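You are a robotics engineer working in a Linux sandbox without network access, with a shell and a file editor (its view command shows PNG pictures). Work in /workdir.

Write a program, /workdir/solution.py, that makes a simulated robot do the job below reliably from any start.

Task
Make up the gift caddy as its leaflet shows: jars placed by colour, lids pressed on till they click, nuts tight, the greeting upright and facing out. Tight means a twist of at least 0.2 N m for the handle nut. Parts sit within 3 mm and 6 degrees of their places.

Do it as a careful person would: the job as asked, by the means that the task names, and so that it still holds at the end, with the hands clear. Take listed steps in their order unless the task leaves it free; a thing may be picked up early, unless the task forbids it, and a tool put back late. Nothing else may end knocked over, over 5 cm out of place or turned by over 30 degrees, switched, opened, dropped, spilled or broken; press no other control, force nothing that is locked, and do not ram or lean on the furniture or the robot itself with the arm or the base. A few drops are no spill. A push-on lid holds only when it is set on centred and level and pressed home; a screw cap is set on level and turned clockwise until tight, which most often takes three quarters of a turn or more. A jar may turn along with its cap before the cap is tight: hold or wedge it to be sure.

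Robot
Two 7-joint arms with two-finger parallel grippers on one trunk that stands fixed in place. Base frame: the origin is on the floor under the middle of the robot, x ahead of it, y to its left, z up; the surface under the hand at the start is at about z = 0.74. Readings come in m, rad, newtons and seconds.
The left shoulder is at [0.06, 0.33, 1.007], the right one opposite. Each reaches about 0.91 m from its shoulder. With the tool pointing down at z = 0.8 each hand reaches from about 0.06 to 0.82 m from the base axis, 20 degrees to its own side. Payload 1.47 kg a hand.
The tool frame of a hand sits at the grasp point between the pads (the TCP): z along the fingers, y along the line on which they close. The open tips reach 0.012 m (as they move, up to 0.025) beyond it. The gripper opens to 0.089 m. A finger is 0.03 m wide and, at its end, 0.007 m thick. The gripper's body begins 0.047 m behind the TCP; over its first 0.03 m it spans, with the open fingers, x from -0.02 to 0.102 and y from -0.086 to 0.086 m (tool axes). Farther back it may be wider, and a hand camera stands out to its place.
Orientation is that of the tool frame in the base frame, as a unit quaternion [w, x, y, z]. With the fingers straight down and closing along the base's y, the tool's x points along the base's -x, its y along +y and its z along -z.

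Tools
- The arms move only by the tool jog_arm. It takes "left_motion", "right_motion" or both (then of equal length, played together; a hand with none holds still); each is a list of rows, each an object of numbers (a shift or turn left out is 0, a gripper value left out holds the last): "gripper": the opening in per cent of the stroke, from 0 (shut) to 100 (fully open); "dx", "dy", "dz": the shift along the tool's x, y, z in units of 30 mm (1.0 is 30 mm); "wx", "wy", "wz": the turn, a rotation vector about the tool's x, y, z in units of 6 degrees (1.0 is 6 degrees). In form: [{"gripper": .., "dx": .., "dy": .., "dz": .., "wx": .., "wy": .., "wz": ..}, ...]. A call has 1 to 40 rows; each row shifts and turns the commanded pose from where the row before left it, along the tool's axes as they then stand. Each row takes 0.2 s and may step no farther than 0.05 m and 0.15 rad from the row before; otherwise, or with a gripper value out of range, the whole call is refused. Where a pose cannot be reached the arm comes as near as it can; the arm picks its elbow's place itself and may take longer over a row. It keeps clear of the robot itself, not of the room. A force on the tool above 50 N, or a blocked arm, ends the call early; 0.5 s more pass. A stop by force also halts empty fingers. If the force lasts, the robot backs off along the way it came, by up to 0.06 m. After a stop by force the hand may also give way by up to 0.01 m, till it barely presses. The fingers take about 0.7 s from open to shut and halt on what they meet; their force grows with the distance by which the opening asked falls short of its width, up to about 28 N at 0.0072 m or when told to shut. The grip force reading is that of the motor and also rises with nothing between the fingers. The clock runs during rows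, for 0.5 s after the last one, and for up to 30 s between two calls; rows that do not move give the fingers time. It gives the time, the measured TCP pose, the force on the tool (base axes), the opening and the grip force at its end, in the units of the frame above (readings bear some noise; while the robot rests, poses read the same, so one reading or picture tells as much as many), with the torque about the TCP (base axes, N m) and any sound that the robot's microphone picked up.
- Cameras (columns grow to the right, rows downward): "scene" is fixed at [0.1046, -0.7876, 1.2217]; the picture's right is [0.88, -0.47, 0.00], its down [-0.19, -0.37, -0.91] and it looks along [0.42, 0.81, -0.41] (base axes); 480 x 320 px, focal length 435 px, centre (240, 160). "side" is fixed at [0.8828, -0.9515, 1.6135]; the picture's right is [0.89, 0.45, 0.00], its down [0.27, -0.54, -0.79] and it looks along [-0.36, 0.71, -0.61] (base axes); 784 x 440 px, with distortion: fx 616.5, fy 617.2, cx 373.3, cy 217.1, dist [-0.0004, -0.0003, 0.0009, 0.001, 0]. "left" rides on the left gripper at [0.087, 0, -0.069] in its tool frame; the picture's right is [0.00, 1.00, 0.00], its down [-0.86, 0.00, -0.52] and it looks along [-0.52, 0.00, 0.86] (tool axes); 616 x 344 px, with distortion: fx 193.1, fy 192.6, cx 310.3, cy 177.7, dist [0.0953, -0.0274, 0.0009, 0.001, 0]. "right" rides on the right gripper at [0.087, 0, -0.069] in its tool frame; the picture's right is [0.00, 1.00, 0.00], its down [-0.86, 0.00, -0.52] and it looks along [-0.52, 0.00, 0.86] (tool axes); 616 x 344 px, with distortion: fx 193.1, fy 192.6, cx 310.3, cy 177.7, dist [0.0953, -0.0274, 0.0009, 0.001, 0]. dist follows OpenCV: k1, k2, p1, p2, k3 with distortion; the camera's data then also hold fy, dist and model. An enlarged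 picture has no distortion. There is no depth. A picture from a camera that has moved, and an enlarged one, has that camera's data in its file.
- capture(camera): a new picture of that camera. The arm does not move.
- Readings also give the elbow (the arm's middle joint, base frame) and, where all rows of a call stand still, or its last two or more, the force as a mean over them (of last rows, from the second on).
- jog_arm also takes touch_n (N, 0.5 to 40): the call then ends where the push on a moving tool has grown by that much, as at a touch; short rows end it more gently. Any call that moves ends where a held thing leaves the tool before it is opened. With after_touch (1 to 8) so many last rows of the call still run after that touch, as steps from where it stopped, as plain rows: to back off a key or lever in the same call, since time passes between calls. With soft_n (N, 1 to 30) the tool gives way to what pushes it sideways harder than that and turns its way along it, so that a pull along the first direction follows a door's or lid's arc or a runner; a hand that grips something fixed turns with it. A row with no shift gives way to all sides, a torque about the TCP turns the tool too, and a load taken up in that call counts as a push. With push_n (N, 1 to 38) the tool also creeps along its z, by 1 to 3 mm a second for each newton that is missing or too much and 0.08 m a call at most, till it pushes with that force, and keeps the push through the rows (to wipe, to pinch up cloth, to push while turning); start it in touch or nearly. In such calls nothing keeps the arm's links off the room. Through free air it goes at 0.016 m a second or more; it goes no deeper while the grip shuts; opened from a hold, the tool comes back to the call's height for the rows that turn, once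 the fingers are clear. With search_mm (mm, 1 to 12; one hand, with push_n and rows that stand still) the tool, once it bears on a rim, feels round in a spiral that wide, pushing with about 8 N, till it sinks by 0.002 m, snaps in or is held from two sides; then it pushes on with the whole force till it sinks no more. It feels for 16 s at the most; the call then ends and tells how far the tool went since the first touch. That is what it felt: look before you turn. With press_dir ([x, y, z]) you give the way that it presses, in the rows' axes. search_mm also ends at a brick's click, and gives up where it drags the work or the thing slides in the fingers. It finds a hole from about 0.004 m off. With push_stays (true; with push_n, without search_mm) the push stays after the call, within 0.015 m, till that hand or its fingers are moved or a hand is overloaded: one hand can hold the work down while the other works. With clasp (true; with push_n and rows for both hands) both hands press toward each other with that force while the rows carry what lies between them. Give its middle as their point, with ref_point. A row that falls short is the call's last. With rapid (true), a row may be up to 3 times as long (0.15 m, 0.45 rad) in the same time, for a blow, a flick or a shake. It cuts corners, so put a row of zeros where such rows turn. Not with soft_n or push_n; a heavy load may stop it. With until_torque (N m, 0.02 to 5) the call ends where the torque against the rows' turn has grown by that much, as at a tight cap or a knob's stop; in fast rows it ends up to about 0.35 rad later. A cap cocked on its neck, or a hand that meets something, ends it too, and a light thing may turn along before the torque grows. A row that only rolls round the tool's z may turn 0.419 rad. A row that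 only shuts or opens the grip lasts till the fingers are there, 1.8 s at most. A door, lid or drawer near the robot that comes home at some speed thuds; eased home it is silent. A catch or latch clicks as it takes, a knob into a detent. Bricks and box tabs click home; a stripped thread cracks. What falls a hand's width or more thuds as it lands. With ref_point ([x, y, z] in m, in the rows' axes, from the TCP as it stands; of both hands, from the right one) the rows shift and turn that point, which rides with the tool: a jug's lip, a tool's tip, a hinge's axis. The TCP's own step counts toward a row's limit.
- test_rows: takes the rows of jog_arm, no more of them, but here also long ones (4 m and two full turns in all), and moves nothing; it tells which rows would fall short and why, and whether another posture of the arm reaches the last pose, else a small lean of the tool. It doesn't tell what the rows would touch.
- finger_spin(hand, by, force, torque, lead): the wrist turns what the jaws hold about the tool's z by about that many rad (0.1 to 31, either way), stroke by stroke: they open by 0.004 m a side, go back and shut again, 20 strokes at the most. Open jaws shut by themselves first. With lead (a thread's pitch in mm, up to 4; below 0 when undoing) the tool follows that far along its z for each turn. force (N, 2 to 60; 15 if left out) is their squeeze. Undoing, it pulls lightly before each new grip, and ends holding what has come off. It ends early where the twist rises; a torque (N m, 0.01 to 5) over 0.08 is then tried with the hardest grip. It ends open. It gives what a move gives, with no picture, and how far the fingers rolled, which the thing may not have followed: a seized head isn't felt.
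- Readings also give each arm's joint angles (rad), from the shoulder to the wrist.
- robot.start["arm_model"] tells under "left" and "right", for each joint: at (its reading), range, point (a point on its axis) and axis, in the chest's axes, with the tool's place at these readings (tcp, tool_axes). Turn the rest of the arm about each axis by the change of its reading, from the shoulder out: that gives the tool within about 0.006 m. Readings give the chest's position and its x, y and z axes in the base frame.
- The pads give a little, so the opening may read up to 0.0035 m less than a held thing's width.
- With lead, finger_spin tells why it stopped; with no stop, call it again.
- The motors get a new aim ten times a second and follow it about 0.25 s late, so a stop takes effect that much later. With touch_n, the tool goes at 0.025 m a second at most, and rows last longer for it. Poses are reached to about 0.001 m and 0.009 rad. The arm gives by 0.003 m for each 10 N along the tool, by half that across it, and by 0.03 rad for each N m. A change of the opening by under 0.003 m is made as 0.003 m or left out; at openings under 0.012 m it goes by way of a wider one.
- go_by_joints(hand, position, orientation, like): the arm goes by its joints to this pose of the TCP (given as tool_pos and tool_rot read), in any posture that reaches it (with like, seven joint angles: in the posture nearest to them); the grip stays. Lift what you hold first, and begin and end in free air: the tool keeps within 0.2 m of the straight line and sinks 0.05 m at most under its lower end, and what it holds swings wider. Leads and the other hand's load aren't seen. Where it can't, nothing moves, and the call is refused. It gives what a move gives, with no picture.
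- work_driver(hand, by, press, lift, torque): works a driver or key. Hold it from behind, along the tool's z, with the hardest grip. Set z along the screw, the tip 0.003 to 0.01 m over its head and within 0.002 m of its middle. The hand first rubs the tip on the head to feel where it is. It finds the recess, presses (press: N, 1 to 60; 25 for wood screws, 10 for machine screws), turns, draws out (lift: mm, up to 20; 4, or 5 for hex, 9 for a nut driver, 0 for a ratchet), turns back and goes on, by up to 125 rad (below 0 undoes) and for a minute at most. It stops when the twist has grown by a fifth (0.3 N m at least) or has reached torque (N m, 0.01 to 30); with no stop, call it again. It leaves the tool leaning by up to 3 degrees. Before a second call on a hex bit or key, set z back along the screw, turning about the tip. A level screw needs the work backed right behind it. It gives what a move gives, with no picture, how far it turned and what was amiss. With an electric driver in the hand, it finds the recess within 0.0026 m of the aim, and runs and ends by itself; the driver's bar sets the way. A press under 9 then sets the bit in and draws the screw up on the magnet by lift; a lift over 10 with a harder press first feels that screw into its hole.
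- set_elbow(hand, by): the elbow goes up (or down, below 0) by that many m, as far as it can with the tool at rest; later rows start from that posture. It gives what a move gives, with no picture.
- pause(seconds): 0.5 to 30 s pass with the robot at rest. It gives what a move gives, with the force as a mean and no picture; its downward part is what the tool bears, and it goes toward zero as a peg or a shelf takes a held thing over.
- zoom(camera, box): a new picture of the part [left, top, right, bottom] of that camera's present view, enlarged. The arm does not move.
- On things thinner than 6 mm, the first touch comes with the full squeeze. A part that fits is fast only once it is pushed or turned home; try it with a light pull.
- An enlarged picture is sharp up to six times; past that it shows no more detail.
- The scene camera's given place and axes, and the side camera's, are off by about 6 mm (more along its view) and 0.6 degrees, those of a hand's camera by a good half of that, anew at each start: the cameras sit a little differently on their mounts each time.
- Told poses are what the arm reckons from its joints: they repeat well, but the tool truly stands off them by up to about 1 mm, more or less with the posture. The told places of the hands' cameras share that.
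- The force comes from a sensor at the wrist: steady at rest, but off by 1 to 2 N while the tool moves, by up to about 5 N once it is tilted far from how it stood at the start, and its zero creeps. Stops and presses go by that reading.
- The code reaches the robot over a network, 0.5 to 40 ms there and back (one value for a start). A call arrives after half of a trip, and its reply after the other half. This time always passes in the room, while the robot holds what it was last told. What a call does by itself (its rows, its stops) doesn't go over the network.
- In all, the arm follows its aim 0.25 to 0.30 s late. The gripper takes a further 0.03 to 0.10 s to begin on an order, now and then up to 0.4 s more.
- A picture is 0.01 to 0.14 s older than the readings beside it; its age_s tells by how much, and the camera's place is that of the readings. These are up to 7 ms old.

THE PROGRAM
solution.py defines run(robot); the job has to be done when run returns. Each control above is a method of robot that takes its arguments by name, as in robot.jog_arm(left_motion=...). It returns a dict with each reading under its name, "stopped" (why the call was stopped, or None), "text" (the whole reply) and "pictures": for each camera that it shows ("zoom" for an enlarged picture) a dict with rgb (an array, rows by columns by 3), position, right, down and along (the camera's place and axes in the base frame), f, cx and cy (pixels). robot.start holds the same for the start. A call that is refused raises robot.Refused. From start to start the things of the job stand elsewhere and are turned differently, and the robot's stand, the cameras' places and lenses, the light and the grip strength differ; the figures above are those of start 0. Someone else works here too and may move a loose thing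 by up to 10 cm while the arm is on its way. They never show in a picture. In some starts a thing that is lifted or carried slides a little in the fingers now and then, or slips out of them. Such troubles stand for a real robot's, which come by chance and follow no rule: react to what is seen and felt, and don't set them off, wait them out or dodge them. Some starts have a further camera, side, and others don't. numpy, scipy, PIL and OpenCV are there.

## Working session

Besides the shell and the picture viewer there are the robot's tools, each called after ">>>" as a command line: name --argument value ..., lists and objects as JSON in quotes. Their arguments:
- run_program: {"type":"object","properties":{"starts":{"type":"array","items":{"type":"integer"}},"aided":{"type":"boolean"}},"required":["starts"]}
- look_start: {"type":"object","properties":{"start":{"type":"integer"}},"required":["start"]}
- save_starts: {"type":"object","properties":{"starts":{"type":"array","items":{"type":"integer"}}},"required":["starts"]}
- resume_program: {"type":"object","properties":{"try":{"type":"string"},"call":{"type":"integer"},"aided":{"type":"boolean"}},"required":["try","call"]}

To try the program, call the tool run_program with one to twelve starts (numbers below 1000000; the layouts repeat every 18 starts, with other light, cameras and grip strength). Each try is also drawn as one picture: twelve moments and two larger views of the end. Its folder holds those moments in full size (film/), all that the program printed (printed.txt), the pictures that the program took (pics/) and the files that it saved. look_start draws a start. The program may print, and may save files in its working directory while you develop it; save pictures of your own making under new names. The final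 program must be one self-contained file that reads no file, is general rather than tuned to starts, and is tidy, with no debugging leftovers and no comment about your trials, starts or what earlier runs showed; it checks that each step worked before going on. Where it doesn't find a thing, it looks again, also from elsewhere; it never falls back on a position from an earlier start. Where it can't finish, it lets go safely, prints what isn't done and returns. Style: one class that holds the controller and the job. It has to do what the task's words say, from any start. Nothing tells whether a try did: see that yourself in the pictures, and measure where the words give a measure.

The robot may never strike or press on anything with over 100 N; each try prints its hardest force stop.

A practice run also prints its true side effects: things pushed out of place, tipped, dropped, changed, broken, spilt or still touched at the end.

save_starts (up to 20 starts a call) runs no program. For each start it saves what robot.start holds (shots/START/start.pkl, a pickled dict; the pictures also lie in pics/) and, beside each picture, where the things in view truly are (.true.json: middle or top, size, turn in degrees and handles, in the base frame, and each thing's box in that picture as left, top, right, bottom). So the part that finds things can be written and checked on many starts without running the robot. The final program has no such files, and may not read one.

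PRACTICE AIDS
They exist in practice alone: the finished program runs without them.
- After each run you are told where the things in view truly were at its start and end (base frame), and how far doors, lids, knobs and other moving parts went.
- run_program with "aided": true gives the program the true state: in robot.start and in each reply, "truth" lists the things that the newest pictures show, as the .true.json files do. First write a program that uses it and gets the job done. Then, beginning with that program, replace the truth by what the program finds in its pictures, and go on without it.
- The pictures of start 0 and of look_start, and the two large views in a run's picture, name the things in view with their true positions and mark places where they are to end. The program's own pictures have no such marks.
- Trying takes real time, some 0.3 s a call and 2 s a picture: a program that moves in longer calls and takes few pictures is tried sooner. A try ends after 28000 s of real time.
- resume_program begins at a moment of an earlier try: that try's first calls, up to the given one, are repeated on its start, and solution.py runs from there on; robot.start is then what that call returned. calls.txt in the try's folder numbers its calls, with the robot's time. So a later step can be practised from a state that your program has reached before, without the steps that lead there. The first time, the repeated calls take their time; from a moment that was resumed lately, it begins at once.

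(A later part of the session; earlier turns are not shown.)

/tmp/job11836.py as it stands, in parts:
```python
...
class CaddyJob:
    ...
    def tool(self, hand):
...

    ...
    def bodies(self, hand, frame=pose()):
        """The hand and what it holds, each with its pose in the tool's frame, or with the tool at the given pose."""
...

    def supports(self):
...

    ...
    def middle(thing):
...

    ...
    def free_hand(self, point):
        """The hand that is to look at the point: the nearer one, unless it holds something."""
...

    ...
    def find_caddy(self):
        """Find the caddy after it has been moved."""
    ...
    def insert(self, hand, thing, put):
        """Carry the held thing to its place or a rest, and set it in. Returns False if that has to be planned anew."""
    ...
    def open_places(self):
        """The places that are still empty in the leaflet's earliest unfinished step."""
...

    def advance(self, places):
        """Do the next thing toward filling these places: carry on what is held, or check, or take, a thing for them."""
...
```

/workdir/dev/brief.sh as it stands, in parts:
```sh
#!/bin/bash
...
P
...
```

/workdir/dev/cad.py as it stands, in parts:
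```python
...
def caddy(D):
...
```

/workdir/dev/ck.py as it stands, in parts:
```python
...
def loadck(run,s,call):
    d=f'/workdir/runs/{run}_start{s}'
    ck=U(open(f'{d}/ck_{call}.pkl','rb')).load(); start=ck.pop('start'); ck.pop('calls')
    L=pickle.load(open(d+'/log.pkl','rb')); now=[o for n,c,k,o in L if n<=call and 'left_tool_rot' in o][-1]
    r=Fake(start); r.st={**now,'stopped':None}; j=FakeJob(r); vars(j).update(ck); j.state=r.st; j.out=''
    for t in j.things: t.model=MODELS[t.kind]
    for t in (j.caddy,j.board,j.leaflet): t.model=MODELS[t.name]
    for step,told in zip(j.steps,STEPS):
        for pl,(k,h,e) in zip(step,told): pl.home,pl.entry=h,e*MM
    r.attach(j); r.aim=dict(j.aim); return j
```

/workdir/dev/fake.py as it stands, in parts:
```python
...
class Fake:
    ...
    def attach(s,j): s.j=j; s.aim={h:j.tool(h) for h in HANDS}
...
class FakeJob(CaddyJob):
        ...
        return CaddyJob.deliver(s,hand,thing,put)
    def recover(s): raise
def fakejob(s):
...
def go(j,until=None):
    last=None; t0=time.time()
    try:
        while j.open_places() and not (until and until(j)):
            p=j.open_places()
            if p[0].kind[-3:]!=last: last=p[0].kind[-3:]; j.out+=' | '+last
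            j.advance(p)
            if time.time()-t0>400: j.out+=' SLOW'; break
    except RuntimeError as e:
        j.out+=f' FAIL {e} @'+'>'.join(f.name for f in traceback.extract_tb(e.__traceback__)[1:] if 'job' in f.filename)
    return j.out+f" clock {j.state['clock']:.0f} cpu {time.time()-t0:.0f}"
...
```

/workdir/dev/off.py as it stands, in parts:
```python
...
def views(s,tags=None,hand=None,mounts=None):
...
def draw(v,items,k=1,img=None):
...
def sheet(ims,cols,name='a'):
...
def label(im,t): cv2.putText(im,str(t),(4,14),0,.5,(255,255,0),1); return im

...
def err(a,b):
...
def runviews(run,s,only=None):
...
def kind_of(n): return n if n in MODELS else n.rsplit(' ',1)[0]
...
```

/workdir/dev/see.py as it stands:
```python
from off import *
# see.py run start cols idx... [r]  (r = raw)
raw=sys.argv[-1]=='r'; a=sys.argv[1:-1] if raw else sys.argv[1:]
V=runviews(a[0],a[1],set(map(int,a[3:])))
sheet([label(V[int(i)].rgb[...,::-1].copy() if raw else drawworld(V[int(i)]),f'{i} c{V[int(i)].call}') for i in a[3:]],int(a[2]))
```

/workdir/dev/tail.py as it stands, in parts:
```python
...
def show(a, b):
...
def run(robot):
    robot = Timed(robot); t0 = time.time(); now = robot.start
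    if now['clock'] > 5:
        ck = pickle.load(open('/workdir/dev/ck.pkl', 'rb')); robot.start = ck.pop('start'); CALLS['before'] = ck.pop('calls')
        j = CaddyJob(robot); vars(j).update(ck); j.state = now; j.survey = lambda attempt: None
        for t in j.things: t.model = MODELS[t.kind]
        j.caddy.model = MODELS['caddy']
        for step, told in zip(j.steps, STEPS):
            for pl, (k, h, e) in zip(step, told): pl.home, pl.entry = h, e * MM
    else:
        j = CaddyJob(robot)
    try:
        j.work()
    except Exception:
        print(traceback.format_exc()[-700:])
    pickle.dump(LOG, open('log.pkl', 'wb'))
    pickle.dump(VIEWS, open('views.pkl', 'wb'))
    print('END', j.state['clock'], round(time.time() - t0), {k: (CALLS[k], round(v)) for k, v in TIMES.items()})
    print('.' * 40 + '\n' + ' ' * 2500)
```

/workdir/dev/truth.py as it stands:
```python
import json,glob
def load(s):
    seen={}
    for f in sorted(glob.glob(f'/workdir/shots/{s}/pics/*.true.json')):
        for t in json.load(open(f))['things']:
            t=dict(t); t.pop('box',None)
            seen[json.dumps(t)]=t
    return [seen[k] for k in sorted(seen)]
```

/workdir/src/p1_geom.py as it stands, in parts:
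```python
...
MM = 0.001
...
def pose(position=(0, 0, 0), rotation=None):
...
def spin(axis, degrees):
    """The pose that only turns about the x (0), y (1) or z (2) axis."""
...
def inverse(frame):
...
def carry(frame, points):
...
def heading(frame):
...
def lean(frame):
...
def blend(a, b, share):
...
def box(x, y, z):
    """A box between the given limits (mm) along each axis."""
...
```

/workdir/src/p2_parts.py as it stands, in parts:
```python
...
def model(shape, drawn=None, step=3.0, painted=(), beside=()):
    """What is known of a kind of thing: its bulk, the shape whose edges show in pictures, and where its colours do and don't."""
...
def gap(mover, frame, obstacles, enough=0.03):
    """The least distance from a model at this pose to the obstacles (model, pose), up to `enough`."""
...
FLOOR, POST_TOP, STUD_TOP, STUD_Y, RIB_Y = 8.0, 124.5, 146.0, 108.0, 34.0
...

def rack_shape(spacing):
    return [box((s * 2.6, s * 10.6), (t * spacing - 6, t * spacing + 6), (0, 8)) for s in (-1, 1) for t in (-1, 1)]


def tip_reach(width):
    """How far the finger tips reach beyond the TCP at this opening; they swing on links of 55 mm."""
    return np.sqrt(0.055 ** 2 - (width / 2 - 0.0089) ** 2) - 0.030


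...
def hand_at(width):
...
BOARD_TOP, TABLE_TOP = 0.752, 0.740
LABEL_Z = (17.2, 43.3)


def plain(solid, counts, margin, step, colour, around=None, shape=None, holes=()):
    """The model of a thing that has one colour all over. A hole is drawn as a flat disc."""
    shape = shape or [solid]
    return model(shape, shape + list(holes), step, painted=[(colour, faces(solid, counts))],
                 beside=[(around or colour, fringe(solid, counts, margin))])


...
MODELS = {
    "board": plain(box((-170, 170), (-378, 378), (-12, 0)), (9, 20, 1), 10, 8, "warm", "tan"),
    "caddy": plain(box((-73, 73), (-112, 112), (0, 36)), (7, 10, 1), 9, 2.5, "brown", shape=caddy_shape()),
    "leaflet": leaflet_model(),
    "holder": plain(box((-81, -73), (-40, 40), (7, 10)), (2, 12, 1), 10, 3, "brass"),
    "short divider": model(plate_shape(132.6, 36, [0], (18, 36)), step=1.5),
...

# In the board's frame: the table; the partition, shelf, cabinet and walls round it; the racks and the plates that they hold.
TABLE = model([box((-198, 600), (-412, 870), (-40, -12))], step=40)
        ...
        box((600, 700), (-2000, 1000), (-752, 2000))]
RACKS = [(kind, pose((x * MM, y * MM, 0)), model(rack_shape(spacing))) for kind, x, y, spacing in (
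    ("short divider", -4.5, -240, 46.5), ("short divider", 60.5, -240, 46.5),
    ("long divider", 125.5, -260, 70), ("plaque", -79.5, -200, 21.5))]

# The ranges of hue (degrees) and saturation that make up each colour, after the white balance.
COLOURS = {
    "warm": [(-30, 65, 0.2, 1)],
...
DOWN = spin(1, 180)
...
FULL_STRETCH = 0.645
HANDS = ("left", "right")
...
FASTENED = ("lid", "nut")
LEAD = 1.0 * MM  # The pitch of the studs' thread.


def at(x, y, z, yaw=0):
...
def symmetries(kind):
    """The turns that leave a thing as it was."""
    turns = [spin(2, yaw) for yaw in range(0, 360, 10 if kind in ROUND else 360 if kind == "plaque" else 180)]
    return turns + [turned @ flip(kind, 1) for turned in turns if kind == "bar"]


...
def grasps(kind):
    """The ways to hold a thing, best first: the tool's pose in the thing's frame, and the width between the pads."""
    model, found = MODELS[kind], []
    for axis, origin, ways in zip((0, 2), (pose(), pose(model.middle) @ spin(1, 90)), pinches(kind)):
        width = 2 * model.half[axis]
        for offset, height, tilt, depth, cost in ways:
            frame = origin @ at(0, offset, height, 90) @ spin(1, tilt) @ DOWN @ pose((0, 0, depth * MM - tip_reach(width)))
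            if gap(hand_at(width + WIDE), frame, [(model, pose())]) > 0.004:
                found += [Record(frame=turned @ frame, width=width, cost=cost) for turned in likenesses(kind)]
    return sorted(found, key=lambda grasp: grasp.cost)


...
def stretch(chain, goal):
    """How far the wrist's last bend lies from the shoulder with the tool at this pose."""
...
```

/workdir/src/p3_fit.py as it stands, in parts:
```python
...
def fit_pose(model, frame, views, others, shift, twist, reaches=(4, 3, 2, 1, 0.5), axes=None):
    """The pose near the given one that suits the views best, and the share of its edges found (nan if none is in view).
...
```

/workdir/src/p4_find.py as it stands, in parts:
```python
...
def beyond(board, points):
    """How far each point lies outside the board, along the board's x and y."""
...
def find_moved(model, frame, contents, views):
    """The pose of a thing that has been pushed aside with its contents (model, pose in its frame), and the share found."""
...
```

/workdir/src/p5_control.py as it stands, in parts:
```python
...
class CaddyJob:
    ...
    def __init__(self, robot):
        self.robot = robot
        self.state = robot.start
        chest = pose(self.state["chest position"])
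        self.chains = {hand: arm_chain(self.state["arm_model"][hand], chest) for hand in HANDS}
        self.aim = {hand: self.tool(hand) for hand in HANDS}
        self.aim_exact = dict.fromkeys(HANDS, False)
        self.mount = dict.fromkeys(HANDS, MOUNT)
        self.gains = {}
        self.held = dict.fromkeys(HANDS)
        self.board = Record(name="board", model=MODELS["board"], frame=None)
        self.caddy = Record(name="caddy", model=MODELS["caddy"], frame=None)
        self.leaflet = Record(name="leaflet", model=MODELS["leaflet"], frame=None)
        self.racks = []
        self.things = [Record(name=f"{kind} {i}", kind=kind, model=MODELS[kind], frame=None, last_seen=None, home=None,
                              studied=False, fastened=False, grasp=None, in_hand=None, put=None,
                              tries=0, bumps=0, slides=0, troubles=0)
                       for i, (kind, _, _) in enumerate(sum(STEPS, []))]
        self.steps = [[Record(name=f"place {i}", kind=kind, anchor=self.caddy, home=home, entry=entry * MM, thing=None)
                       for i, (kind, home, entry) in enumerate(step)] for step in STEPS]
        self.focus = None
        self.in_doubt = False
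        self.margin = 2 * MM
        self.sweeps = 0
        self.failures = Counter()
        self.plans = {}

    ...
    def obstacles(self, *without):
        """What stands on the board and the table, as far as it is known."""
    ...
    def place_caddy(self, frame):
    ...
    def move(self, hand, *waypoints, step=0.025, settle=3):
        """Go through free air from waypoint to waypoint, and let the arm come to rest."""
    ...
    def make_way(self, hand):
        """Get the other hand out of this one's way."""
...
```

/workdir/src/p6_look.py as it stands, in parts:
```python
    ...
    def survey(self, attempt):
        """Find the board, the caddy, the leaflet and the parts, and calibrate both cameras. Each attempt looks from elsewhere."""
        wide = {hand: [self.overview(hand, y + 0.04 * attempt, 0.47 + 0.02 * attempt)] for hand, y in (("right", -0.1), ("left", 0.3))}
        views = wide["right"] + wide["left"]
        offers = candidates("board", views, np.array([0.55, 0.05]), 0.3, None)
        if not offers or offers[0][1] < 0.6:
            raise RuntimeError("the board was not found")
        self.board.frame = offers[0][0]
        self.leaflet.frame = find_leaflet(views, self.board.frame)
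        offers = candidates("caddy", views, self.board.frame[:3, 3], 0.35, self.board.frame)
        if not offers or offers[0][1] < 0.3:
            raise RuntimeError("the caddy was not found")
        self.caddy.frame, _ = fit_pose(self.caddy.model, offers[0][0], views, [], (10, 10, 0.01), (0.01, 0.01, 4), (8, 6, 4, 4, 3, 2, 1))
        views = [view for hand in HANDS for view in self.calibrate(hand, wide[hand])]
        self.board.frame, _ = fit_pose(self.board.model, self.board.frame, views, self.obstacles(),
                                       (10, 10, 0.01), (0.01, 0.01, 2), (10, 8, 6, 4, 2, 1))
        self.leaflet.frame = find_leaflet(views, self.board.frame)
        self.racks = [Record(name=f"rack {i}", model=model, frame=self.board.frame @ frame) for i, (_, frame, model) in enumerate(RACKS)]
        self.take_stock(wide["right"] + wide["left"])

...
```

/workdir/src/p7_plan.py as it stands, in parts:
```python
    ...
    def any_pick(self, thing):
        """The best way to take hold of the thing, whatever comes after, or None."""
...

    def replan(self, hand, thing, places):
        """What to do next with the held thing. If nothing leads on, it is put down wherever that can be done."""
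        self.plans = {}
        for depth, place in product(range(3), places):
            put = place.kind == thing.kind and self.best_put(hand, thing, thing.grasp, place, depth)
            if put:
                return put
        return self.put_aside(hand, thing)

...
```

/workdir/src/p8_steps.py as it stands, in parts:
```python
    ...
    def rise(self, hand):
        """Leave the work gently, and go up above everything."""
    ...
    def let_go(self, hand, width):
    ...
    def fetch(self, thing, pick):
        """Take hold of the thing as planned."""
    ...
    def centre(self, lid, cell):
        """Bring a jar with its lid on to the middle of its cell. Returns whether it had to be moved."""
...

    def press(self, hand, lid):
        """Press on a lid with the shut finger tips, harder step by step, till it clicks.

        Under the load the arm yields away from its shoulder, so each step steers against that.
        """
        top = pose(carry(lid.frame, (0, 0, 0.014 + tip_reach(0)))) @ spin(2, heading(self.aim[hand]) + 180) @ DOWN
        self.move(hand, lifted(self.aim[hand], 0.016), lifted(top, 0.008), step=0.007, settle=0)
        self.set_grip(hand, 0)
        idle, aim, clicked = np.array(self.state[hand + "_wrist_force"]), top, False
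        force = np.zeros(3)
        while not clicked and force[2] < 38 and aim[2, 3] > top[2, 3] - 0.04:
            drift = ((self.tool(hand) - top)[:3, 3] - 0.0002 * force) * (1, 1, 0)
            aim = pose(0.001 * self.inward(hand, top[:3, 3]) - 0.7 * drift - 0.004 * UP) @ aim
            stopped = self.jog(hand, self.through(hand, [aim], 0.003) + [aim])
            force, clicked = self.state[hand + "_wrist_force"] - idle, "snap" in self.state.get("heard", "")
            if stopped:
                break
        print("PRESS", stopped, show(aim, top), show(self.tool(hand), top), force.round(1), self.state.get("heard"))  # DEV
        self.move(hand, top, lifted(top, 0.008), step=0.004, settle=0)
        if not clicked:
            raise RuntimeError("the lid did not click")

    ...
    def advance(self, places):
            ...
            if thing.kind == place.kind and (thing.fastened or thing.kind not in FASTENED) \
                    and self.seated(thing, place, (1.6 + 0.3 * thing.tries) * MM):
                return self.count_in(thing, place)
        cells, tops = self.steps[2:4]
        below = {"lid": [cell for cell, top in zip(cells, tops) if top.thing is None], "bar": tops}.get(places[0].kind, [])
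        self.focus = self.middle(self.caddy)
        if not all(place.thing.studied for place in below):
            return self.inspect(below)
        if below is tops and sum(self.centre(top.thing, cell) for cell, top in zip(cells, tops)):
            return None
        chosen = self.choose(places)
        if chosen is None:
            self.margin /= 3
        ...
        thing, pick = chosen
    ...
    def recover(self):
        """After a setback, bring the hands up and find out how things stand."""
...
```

```bash
cd /workdir; python3 - <<'E'
def sub(f,a,b,n=1):
    s=open(f).read(); assert s.count(a)==n,(f,a,s.count(a)); open(f,'w').write(s.replace(a,b))
sub('src/p2_parts.py','360 if kind == "plaque" else 180)','360 if kind in ("plaque", "caddy") else 180)')
sub('src/p2_parts.py','''    model, found = MODELS[kind], []
    for axis, origin, ways in zip((0, 2)''','''    model, found = MODELS[kind], []
    if kind == "caddy":
        return [Record(frame=at(0, y, POST_TOP - 14, yaw) @ DOWN @ pose((0, 0, -tip_reach(POST_WIDTH))), width=POST_WIDTH, cost=0)
                for y in (-STUD_Y, STUD_Y) for yaw in (90, 270)]
    for axis, origin, ways in zip((0, 2)''')
sub('src/p2_parts.py','''LEAD = 1.0 * MM  # The pitch of the studs' thread.
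''','''LEAD = 1.0 * MM  # The pitch of the studs' thread.
POST_WIDTH = 31.6 * MM
''')
sub('src/p5_control.py','Record(name="caddy", model=MODELS["caddy"], frame=None)','Record(name="caddy", kind="caddy", model=MODELS["caddy"], frame=None, home=None)')
sub('src/p7_plan.py','''    def replan(self, hand, thing, places):''','''    def nearer_pose(self):
        """Where the caddy has to stand for its farther stud to be within reach. None if there is no need, or no room."""
        def far_stud(frame):
            return max(min(stretch(chain, frame @ at(0, y, STUD_TOP + 40) @ DOWN) for chain in self.chains.values())
                       for y in (-STUD_Y, STUD_Y))

        now = self.caddy.frame
        if far_stud(now) < FULL_STRETCH - 0.004:
            return None
        inward = self.inward(self.free_hand(now[:3, 3]), now[:3, 3])
        others = self.obstacles(self.caddy, *(thing for thing in self.things if thing.home is not None))
        moves = product(np.arange(0, 0.15, 0.004), range(-24, 25, 4))
        for shift, yaw in sorted(moves, key=lambda move: max(move[0] / 0.05, abs(move[1]) / 40)):
            goal = pose(shift * inward) @ now @ spin(2, yaw)
            if far_stud(goal) < FULL_STRETCH - 0.01 and beyond(self.board.frame, carry(goal, self.caddy.model.corners)).max() < 0.01:
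                clear = all(gap(self.caddy.model, blend(now, goal, share), others) > 0.012 for share in (0.3, 0.6, 1))
                return goal if clear else None
        return None

    def replan(self, hand, thing, places):''')
sub('src/p8_steps.py','''    def press(self, hand, lid):''','''    def draw_in(self):
        """Slide the caddy nearer by one of its posts, if it stands too far off. Returns whether it did."""
        self.plans, goal = {}, self.nearer_pose()
        pick = goal is not None and self.any_pick(self.caddy)
        if pick:
            print("DRAW", show(goal, self.caddy.frame))  # DEV
            self.make_way(pick.hand)
            self.fetch(self.caddy, pick)
            self.held[pick.hand] = None
            self.move(pick.hand, goal @ pick.grasp.frame, step=0.002)
            self.place_caddy(goal)
            self.let_go(pick.hand, pick.grasp.width)
            self.rise(pick.hand)
            self.find_caddy()
        return bool(pick)

    def press(self, hand, lid):''')
sub('src/p8_steps.py','''        if below is tops and sum(self.centre(top.thing, cell) for cell, top in zip(cells, tops)):
            return None
''','''        if self.draw_in() or below is tops and sum(self.centre(top.thing, cell) for cell, top in zip(cells, tops)):
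            return None
''')
sub('dev/ck.py',"    r.attach(j);","    j.caddy.kind='caddy'; j.caddy.home=None\n    r.attach(j);")
sub('dev/tail.py',"        j.caddy.model = MODELS['caddy']\n","        j.caddy.model = MODELS['caddy']; j.caddy.kind = 'caddy'; j.caddy.home = None\n")
sub('dev/fake.py',"    def recover(s): raise","    def find_caddy(s): s.out+=' DRAW'+show(s.caddy.frame,s.first); s.first=s.caddy.frame\n    def recover(s): raise")
sub('dev/fake.py',"    last=None; t0=time.time()","    last=None; t0=time.time(); j.first=j.caddy.frame")
E
python3 dev/fake.py 17 1 & python3 dev/fake.py 16 5 8; wait
```

```text
17  | der l <left gap [-1.4] @move>jog>call> DRAW r l25 r25>rest r13 | jar l l l l10 l l10 | lid l l l l l l | bar r28 | nut r r26>rest S4 l | que S4+1 l S4+1 clock 803 cpu 16
16  | der r r r13 | jar l l l l l l18>H r54 | lid l l l l l l | bar r | nut r r | que S4+1 r S4+1 clock 743 cpu 33
1  | der r36 r25 r25>H l7 | jar l l10 l l10 l l10 | lid l l l l l l22 | bar l | nut r>rest S4 l r>rest S4 l | que S4+1 r12 S4+1 clock 844 cpu 22
5  | der r r r13 | jar l l l l l l | lid l l l l l10 l20>rest S4 l | bar l | nut r10>rest S4 l r10>rest S4 l | que S4+1 r S4+1 clock 852 cpu 22
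8  | der r r r13 | jar l l l l l l10 | lid l l l l l17 l20 | bar r | nut r r | que S4+1 r S4+1 clock 692 cpu 13
```

>>> save_starts --starts '[35,53,71,89,37,55]'

```text
shots/35: start.pkl, pics/000_scene.true.json, pics/000_right.true.json, pics/000_left.true.json, pics/000_side.true.json
shots/53: start.pkl, pics/000_scene.true.json, pics/000_right.true.json, pics/000_left.true.json, pics/000_side.true.json
shots/71: start.pkl, pics/000_scene.true.json, pics/000_right.true.json, pics/000_left.true.json, pics/000_side.true.json
shots/89: start.pkl, pics/000_scene.true.json, pics/000_right.true.json, pics/000_left.true.json, pics/000_side.true.json
shots/37: start.pkl, pics/000_scene.true.json, pics/000_right.true.json, pics/000_left.true.json, pics/000_side.true.json
shots/55: start.pkl, pics/000_scene.true.json, pics/000_right.true.json, pics/000_left.true.json, pics/000_side.true.json
```

```bash
cd /workdir; cat > dev/t.py <<'E'
import sys; sys.path.insert(0,'/workdir/dev')
import truth,pickle,numpy as np
for s in (17,35,53,71,89,1,37,55):
    T=truth.load(s); c=[t for t in T if 'caddy' in t['name']][0]
    st=pickle.load(open(f'/workdir/shots/{s}/start.pkl','rb'))
    print(s,np.round(c['centre'],3),c['yaw'],st['chest position'],[ (t['name'],np.round(t['centre'],3).tolist()) for t in T if 'bar' in t['name'] or 'board' in t['name']])
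E
python3 dev/t.py
```

```text
17 [0.648 0.107 0.825] 1.0 [0.0001, 0.0, 1.007] [('carrying bar', [0.47, 0.01, 0.756])]
35 [0.648 0.107 0.825] 1.0 [-0.0001, -0.0, 1.0069] [('carrying bar', [0.47, 0.01, 0.756])]
53 [0.648 0.107 0.825] 1.0 [-0.0002, -0.0001, 1.007] [('carrying bar', [0.47, 0.01, 0.756])]
71 [0.648 0.107 0.825] 1.0 [0.0001, -0.0, 1.0071] [('carrying bar', [0.47, 0.009, 0.756])]
89 [0.648 0.107 0.825] 1.0 [0.0001, 0.0001, 1.0071] [('carrying bar', [0.47, 0.009, 0.756])]
1 [0.67  0.17  0.825] -90.0 [0.0001, 0.0, 1.0068] [('carrying bar', [0.525, 0.17, 0.758])]
37 [0.67  0.17  0.825] -90.0 [0.0001, -0.0001, 1.007] [('carrying bar', [0.525, 0.17, 0.758])]
55 [0.67  0.17  0.825] -90.0 [0.0, 0.0001, 1.007] [('carrying bar', [0.525, 0.17, 0.758])]
```

```bash
cd /workdir; python3 - <<'E'
def sub(f,a,b,n=1):
    s=open(f).read(); assert s.count(a)==n,(f,a,s.count(a)); open(f,'w').write(s.replace(a,b))
sub('src/p8_steps.py','''        if self.draw_in() or below is tops and sum(self.centre(top.thing, cell) for cell, top in zip(cells, tops)):
            return None
''','''        if below is tops and sum(self.centre(top.thing, cell) for cell, top in zip(cells, tops)):
            return None
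        if (places[0].kind == "nut" or self.margin < MM) and self.draw_in():
            return None
''')
sub('dev/fake.py',"' DRAW'+show(s.caddy.frame,s.first)","' DRAW'+str(err(s.caddy.frame,s.first))")
E
python3 dev/fake.py 17; dev/brief.sh 034_start17 | head -8 | cut -c1-900
```

```text
17  | der r r25 r25>rest r13 | jar l l l l10 l l10 | lid l l l l l l | bar l28 | nut l <left gap [-1.4] @move>jog>call> DRAW[-26.2   9.8   0.   -0.    0.   20. ] r r26>rest S4 l | que S4+1 l S4+1 clock 749 cpu 16
== /workdir/runs/034_start17
 #66:short0r=2./0.7 #90:short1r155=0.6/0.7 #111:long2r155>rest #129:long2r167=0.3/0.7 S S #180:orange7l=0.8/0.7 #206:green6l=0.7/0.7 #227:yellow3l
  Setback: the yellow jar is not where it was
   FOUND yellow jar 3 [662 302 782] 0 S #261:yellow3l170=0.1/1.5 #287:orange8l170=0.9/0.5 #313:green5l=0.5/0.7 #334:yellow4l170=1.7/0.3 S S #385:lid12l=0.4/0. #419:lid9l=1./0.9 #447:lid10l=0.7/1.1 #476:lid11l=0.6/0.6 #504:lid14l=1.5/2. #539:lid13l=1.1/0.4 S CENTRE BUMP BUMP BUMP BUMP BUMP BUMP BUMP BUMP
  Setback: the bar does not go in
  =0.3/0.4 S
  Setback: the nut is not where it was
   FOUND nut 17 [ 511 -277  748] 32 FOUND nut 16 [ 520 -149  759] 0 S S #780:nut16r
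```

```bash
cd /workdir; cat > dev/t.py <<'E'
from off import *
for grp in ([3,4,5,6,7,8,9,10,11,12],[229,230,231,232],[239,240,241,242],[243,244],[245,246,248],[281,282,283,284,285,286,287,288,289]):
    V=runviews('034',17,set(grp)); V=[V[i] for i in grp]; w=runviews('034',17,{200})[200].world
    others=[(MODELS[kind_of(k)],fr) for k,fr in V[-1].world.items() if fr is not None and k!='board']
    f,fd=fit_pose(MODELS['board'],w['board'],V,others,(10,10,.01),(.01,.01,2),(16,12,10,8,6,4,2,1)); print(grp[0],V[0].call,round(fd,2),show(f,w['board']))
E
python3 dev/t.py; awk '$1>=600 && $1<=622' runs/034_start17/calls.txt | cut -c1-200
```

```text
3 21 0.47 [0.1 0.0 0.0 -0.0 -0.0 -0.1]
229 571 0.73 [1.9 -0.2 -0.0 0.0 -0.0 -0.1]
239 603 0.93 [0.4 -0.0 -0.0 -0.0 -0.0 -0.2]
243 613 0.76 [1.0 0.0 -0.0 0.0 0.0 0.6]
245 620 0.7 [-18.0 -5.1 0.0 -0.0 -0.0 0.1]
281 691 0.31 [-21.6 1.5 -0.0 -0.0 -0.0 -0.0]
600 976.8 s jog_arm
601 978.0 s jog_arm
602 980.6 s jog_arm
603 980.6 s zoom
604 984.1 s jog_arm
605 984.1 s zoom
606 988.5 s jog_arm
607 988.6 s zoom
608 992.0 s jog_arm
609 993.3 s go_by_joints
610 993.3 s zoom
611 996.3 s jog_arm
612 999.3 s jog_arm
613 999.4 s zoom
614 1004.8 s jog_arm
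615 1004.9 s zoom
616 1009.5 s jog_arm
617 1010.6 s jog_arm
618 1015.6 s jog_arm
619 1017.6 s jog_arm
620 1017.6 s zoom
621 1017.7 s zoom
622 1017.9 s zoom
```

```bash
cd /workdir; python3 dev/see.py 034 17 2 242 243 244 245 283 286
```

```text
(no output)
```

View /workdir/dev/a.png

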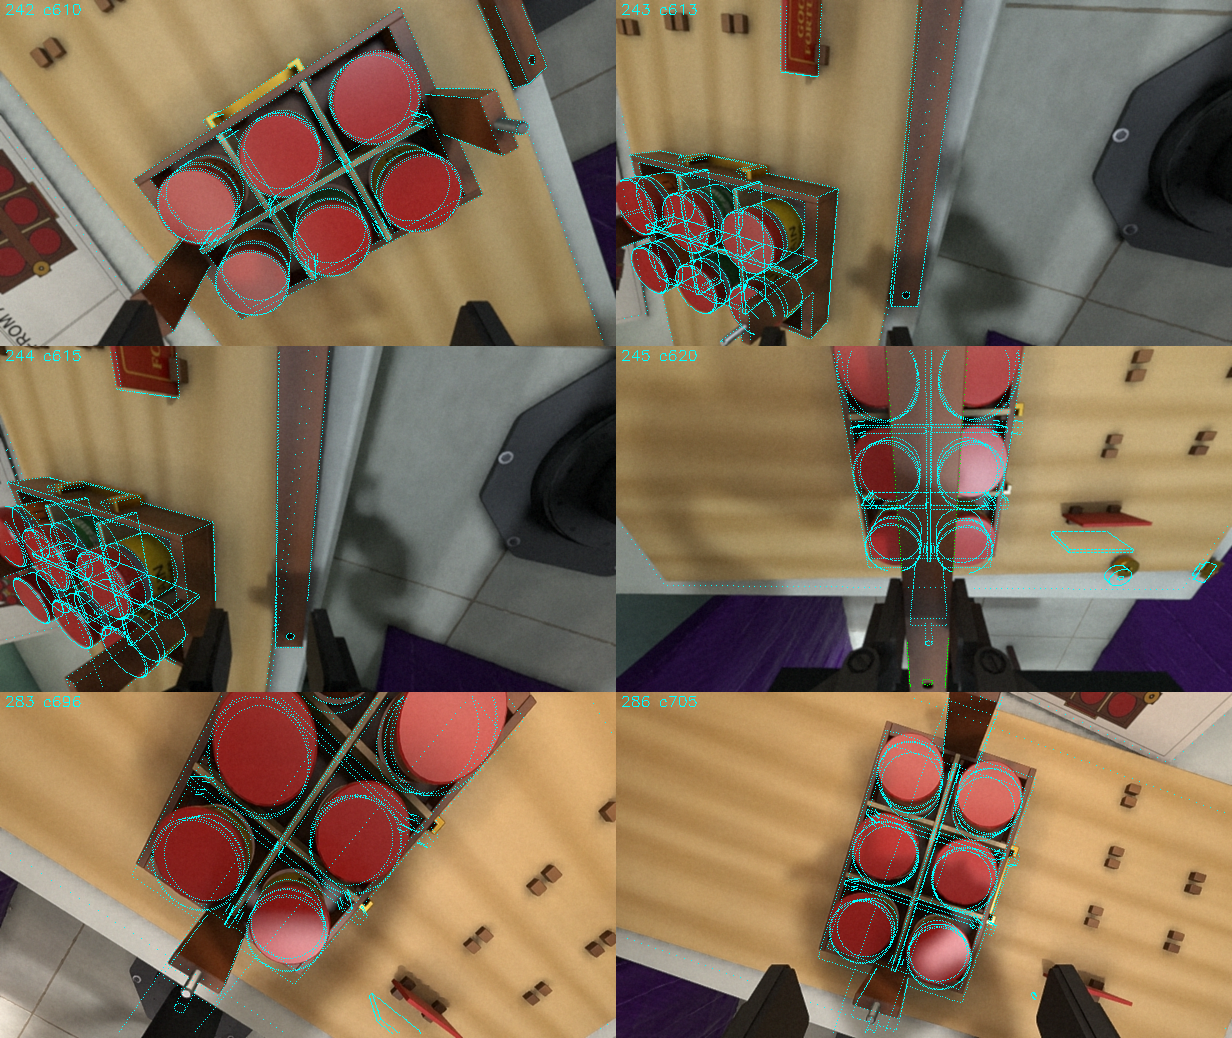

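```bash
cd /workdir; cat > dev/t.py <<'E'
from ck import *
L=pickle.load(open('/workdir/runs/034_start17/log.pkl','rb'))
for n,c,k,o in L:
    if 611<=n<=619 and 'left_tool_pos' in o: print(n,c,k,o['clock'],o['left_tool_pos'],o['left_tool_rot'],o['left_wrist_force'],o['left_opening'],o.get('heard'),o['stopped'],'|R',o['right_tool_pos'])
j=loadck('034',17,617); j.margin=.002
b=j.held['left']; print(carry(inverse(j.board.frame),j.middle(b))*1e3,lean(b.frame),heading(b.frame), b.frame[:3,:3].round(2))
t=j.tool('left'); f=hand_at(.024); P=carry(inverse(j.board.frame)@t,f.hull); P=P[P[:,2]<.01]; print((P.min(0)*1e3).round(1),(P.max(0)*1e3).round(1))
for w in (.036,.031,.024): print(gap(hand_at(w),t,j.supports()[:1]),gap(hand_at(w),t,j.supports()[1:]))
j.robot.jog0=j.robot.jog_arm
def jg(**k):
    for h in HANDS:
        for row in k.get(h+'_motion',[]):
            j.robot.jog0(**{h+'_motion':[row]}); a=j.robot.aim[h]
            print(h,(a[:3,3]*1e3).round(),round(heading(a)),round(180-lean(a)),[round(gap(m,fr,j.supports()[:1])*1e3,1) for m,fr in j.bodies(h,a)],[round(gap(m,fr,j.obstacles())*1e3,1) for m,fr in j.bodies(h,a)])
    if j.robot.aim['left'][2,3]>.9: raise SystemExit
    return j.robot.st
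j.robot.jog_arm=jg
j.advance(j.open_places())
E
python3 dev/t.py | cut -c1-260 | head -50
```

```text
611 jog_arm {} 996.3 [0.6492, 0.1123, 0.9792] [-0.075, -0.497, 0.863, -0.043] [0.8, -0.2, 0.6] 0.0363 None None |R [0.6106, -0.2797, 0.9999]
612 jog_arm {} 999.3 [0.4371, 0.049, 0.9503] [-0.157, 0.719, -0.656, 0.168] [0.1, -0.2, 0.5] 0.0363 None None |R [0.6106, -0.2797, 1.0]
614 jog_arm {'touch_n': 8} 1004.8 [0.4362, 0.0489, 0.8501] [-0.157, 0.719, -0.656, 0.168] [0.4, -0.3, 0.4] 0.0363 None None |R [0.6106, -0.2797, 0.9999]
616 jog_arm {'touch_n': 8} 1009.5 [0.4544, 0.049, 0.775] [-0.157, 0.719, -0.656, 0.168] [0.2, -0.1, 0.3] 0.0363 None None |R [0.6106, -0.2797, 0.9999]
617 jog_arm {} 1010.6 [0.4547, 0.0486, 0.7753] [-0.158, 0.718, -0.656, 0.168] [0.6, -0.1, 0.2] 0.0242 None None |R [0.6106, -0.2798, 0.9999]
618 jog_arm {} 1015.6 [0.6314, 0.0649, 0.9416] [-0.126, 0.976, -0.152, 0.089] [0.4, -0.2, 0.7] 0.0242 None None |R [0.6106, -0.2796, 0.9999]
619 jog_arm {} 1017.6 [0.6082, 0.1106, 0.9477] [-0.001, 1.0, 0.003, 0.002] [0.3, -0.3, 0.0] 0.0242 None None |R [0.6106, -0.2798, 0.9999]
[-174.7878672  -110.36978989    2.67502141] 26.74825976342623 6.048146141952702 [[ 0.89 -0.09 -0.45]
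 [ 0.09  1.   -0.  ]
 [ 0.45 -0.04  0.89]]
[-209.   -88.3   -7.7] [-161.   -53.4    9.8]
0.009261565027469696 0.0034911725058526257
0.007820003995148176 0.00328903923162486
0.005975916551996106 0.004319806420656812
left [455.  49. 780.] -85 27 [np.float64(11.1), np.float64(2.7)] [30.0, np.float64(25.0)]
left [455.  49. 786.] -85 27 [np.float64(16.2), np.float64(7.2)] [30.0, np.float64(25.2)]
left [455.  49. 791.] -85 27 [np.float64(21.2), np.float64(11.9)] [30.0, np.float64(26.5)]
left [455.  49. 806.] -85 27 [30.0, np.float64(25.8)] [30.0, 30.0]
left [455.  49. 806.] -85 27 [30.0, np.float64(25.8)] [30.0, 30.0]
left [455.  49. 806.] -85 27 [30.0, np.float64(25.8)] [30.0, 30.0]
left [465.  30. 809.] -85 27 [np.float64(29.8), np.float64(24.2)] [30.0, np.float64(21.2)]
left [475.  12. 811.] -84 27 [np.float64(28.8), np.float64(23.5)] [30.0, np.float64(18.5)]
left [485.  -2. 812.] -83 27 [np.float64(28.8), np.float64(23.6)] [30.0, np.float64(18.6)]
left [502. -19. 821.] -81 28 [30.0, 30.0] [30.0, np.float64(21.0)]
left [522. -34. 835.] -78 28 [30.0, 30.0] [np.float64(28.4), np.float64(18.8)]
left [544. -44. 846.] -74 29 [30.0, 30.0] [np.float64(27.2), np.float64(20.3)]
left [570. -47. 848.] -67 30 [30.0, 30.0] [np.float64(20.9), np.float64(17.1)]
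left [587. -43. 867.] -62 30 [30.0, 30.0] [30.0, np.float64(17.5)]
left [603. -34. 878.] -56 30 [30.0, 30.0] [30.0, np.float64(20.3)]
left [616. -21. 886.] -50 29 [30.0, 30.0] [30.0, np.float64(21.1)]
left [625.  -6. 887.] -44 28 [30.0, 30.0] [30.0, np.float64(18.0)]
left [631.  12. 888.] -38 26 [30.0, 30.0] [30.0, np.float64(18.0)]
left [634.  31. 899.] -31 24 [30.0, 30.0] [30.0, np.float64(28.8)]
left [634.  49. 921.] -25 21 [30.0, 30.0] [30.0, np.float64(24.7)]
left [632.  65. 941.] -19 18 [30.0, 30.0] [30.0, np.float64(22.3)]
```

```bash
cd /workdir; cat > dev/t.py <<'E'
from off import *
grp=[245,287,288,289,283,286]
A=runviews('034',17,set(grp)|{200}); V=[A[i] for i in grp]; w=A[200].world
shape=[box((-170,170),(-378,378),(-12,0))]
for k,f,m in RACKS:
    for s in m.shape: shape.append(Record(round=False,centre=s.centre+f[:3,3],half=s.half))
B=model(shape,step=4)
others=[(MODELS['caddy'],w['caddy'])]
off_=__import__('off')
f,fd=find_moved(B,w['board'],[],V); print(fd,show(f,w['board']))
sheet([label(draw(v,[(B,f),(B,w['board'],(0,0,255))]),i) for v,i in zip(V,grp)][:4],2)
E
python3 dev/t.py
```

```text
MOVED [np.float64(0.75), np.float64(0.54), np.float64(0.57), np.float64(0.5)]
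0.7497748328762635 [19.9 0.7 -0.0 0.0 -0.0 2.2]
```

View /workdir/dev/a.png

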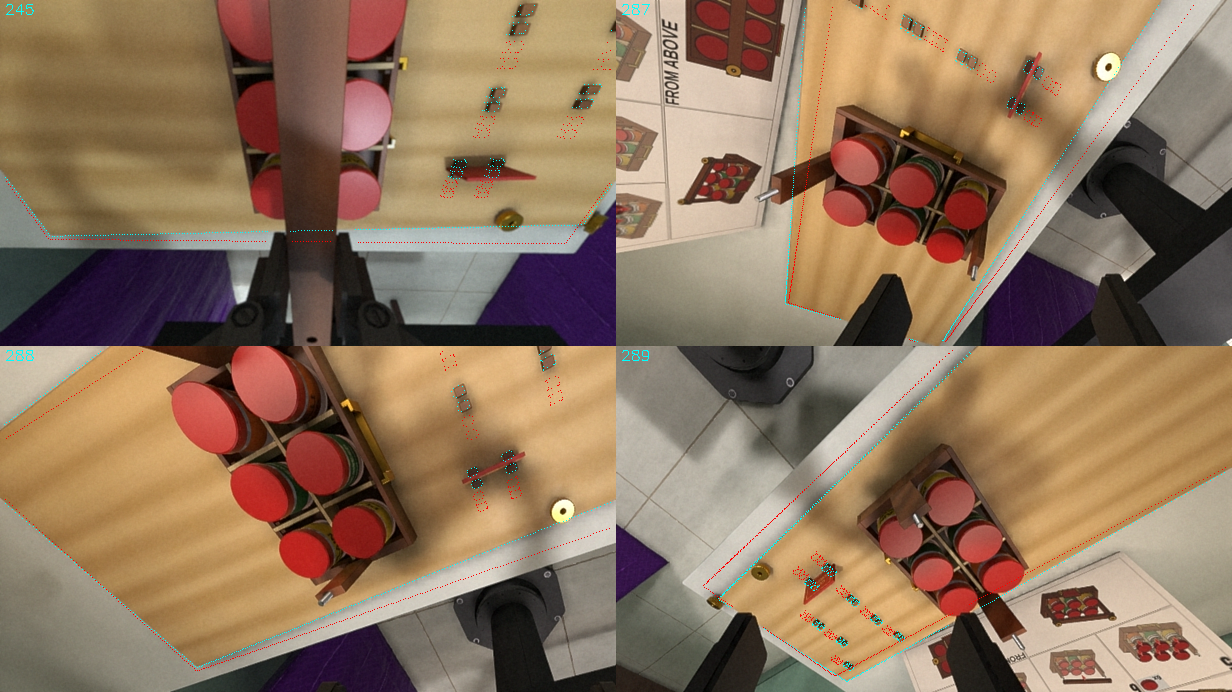

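```bash
cd /workdir; python3 - <<'E'
def sub(f,a,b,n=1):
    s=open(f).read(); assert s.count(a)==n,(f,a,s.count(a)); open(f,'w').write(s.replace(a,b))
s=open('src/p2_parts.py').read()
a=s.index('def rack_shape'); b=s.index('def tip_reach')
s=s[:a]+'''def rack_shape(spacing, x=0, y=0):
    return [box((x + s * 2.6, x + s * 10.6), (y + t * spacing - 6, y + t * spacing + 6), (0, 8)) for s in (-1, 1) for t in (-1, 1)]


'''+s[b:]
a=s.index('RACKS = ['); b=s.index('\n# The ranges of hue')
s=s[:a]+s[b:]
s=s.replace("# In the board's frame: the table; the partition, shelf, cabinet and walls round it; the racks and the plates that they hold.","# In the board's frame as it first lies: the table, and the partition, shelf, cabinet and walls round it.")
s=s.replace('''LABEL_Z = (17.2, 43.3)
''','''LABEL_Z = (17.2, 43.3)

# The racks on the board that hold the dividers and, the last, the plaque: half the spacing of their blocks, x and y (mm).
RACKS = ((46.5, -4.5, -240), (46.5, 60.5, -240), (70, 125.5, -260), (21.5, -79.5, -200))
''')
s=s.replace('''shape=None, holes=()):
    """The model of a thing that has one colour all over. A hole is drawn as a flat disc."""''','''shape=None, details=()):
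    """The model of a thing that has one colour all over. Its details are only drawn; a hole as a flat disc."""''').replace('list(holes)','list(details)').replace('holes=[','details=[')
s=s.replace('''(9, 20, 1), 10, 8, "warm", "tan"),''','''(9, 20, 1), 10, 5, "warm", "tan",
                   details=[block for rack in RACKS for block in rack_shape(*rack)]),''')
open('src/p2_parts.py','w').write(s)
sub('src/p6_look.py','''        self.racks = [Record(name=f"rack {i}", model=model, frame=self.board.frame @ frame) for i, (_, frame, model) in enumerate(RACKS)]
''','''        self.racks = [Record(name=f"rack {x}", model=model(rack_shape(spacing)), frame=self.board.frame @ at(x, y, 0))
                      for spacing, x, y in RACKS]
''')
E
grep -n 'RACKS' dev/*.py src/*.py | cut -c1-170
cat > dev/t.py <<'E'
from off import *
import off; off.print=lambda *a,**k:None
import builtins
rng=np.random.default_rng(0)
for d in sorted(glob.glob('/workdir/runs/034_*')):
    s=int(d.split('start')[-1]); A=runviews('034',s,set(range(1,13))|{40}); w=A[40].world
    for i in (1,2): A[i].camera=A[i].tool@[v for v in (runviews('034',s,set(range(38,46)))) if v and v.hand==A[i].hand][0].tool.T.dot(0).__add__([v.tool for v in ()] and 0 or np.eye(4)) if 0 else A[i].camera
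    D=pickle.load(open(d+'/views.pkl','rb')); M={e['hand']:e['mount'] for e in D}
    for v in A[1:13]: v.camera=v.tool@M[v.hand]
    ref,fr=fit_pose(MODELS['board'],w['board'],A[1:13],[(MODELS['caddy'],w['caddy'])],(10,10,.01),(.01,.01,2),(10,8,6,4,2,1))
    out=f'{s} {fr:.2f} {err(ref,w["board"])[[0,1,5]]}'
    for i in (1,2):
        t=time.time(); g=pose(np.r_[rng.uniform(-.07,.07,2),0])@ref@spin(2,rng.uniform(-10,10))
        f,fd=find_moved(MODELS['board'],g,[],[A[i]]); out+=f' | {fd:.2f} {err(f,ref)[[0,1,5]]} {time.time()-t:.0f}s'
    builtins.print(out,flush=True)
E
python3 dev/t.py
```

```text
dev/plan.py:7:    j.racks=[Record(name=f'rack {i}',model=m,frame=b@f) for i,(_,f,m) in enumerate(RACKS)]
dev/plan.py:8:    for k,f in W[s]+[(k,b@f) for k,f,_ in RACKS]:
dev/sets.py:7:    others=[(MODELS[kind_of(n)],f) for n,f in w.items() if f is not None and n!='board']+[(m,w['board']@f) for _,f,m in RACKS]
dev/t.py:5:for k,f,m in RACKS:
src/p2_parts.py:102:RACKS = ((46.5, -4.5, -240), (46.5, 60.5, -240), (70, 125.5, -260), (21.5, -79.5, -200))
src/p2_parts.py:137:                   details=[block for rack in RACKS for block in rack_shape(*rack)]),
src/p6_look.py:126:                      for spacing, x, y in RACKS]
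1 0.64 [0.  0.7 0. ] | 0.81 [-0.5 -1.1  0. ] 1s | 0.80 [ 1.2  0.8 -0.4] 1s
10 0.73 [-0.2 -0.6  0.1] | 0.76 [ 1.2  0.4 -0.1] 1s | 0.80 [0.6 0.2 0.2] 1s
13 0.69 [ 0.  -1.1 -0.1] | 0.79 [-0.1 -1.4 -0.3] 1s | 0.86 [0.5 1.5 0.3] 1s
14 0.69 [-0.1  0.2 -0.1] | 0.78 [ 0.6 -1.1 -0.3] 1s | 0.84 [0.7 0.8 0.2] 1s
17 0.59 [-0.   0.7 -0. ] | 0.64 [-0.7 -0.7  0.2] 1s | 0.63 [-1.5  0.8 -0. ] 1s
2 0.69 [-0.  0. -0.] | 0.65 [  0.8 -32.2  -0.2] 1s | 0.72 [  0.3 -23.5   0.3] 1s
20 0.68 [-0.   0.6 -0.1] | 0.75 [ 0.4 -0.8 -0.1] 1s | 0.85 [-0.5  1.3  0.2] 1s
22 0.72 [-0.3 -2.7 -0.1] | 0.83 [ 1.2 -1.1 -0.2] 1s | 0.85 [0.4 3.4 0.1] 1s
3 0.66 [-0.1 -0.1 -0. ] | 0.78 [ 0.5 -0.5 -0.1] 1s | 0.78 [0.1 0.6 0.1] 1s
4 0.71 [-0.2 -1.1 -0.1] | 0.80 [ 0.5 -2.6 -0.3] 1s | 0.84 [1.  1.4 0.1] 1s
7 0.67 [-0.2  0.2 -0. ] | 0.81 [ 0.  -0.4 -0.1] 1s | 0.74 [1.  3.  0.2] 1s
9 0.73 [ 0.   0.8 -0.1] | 0.81 [ 1.3  0.  -0.3] 1s | 0.87 [-0.  -0.   0.2] 1s
```

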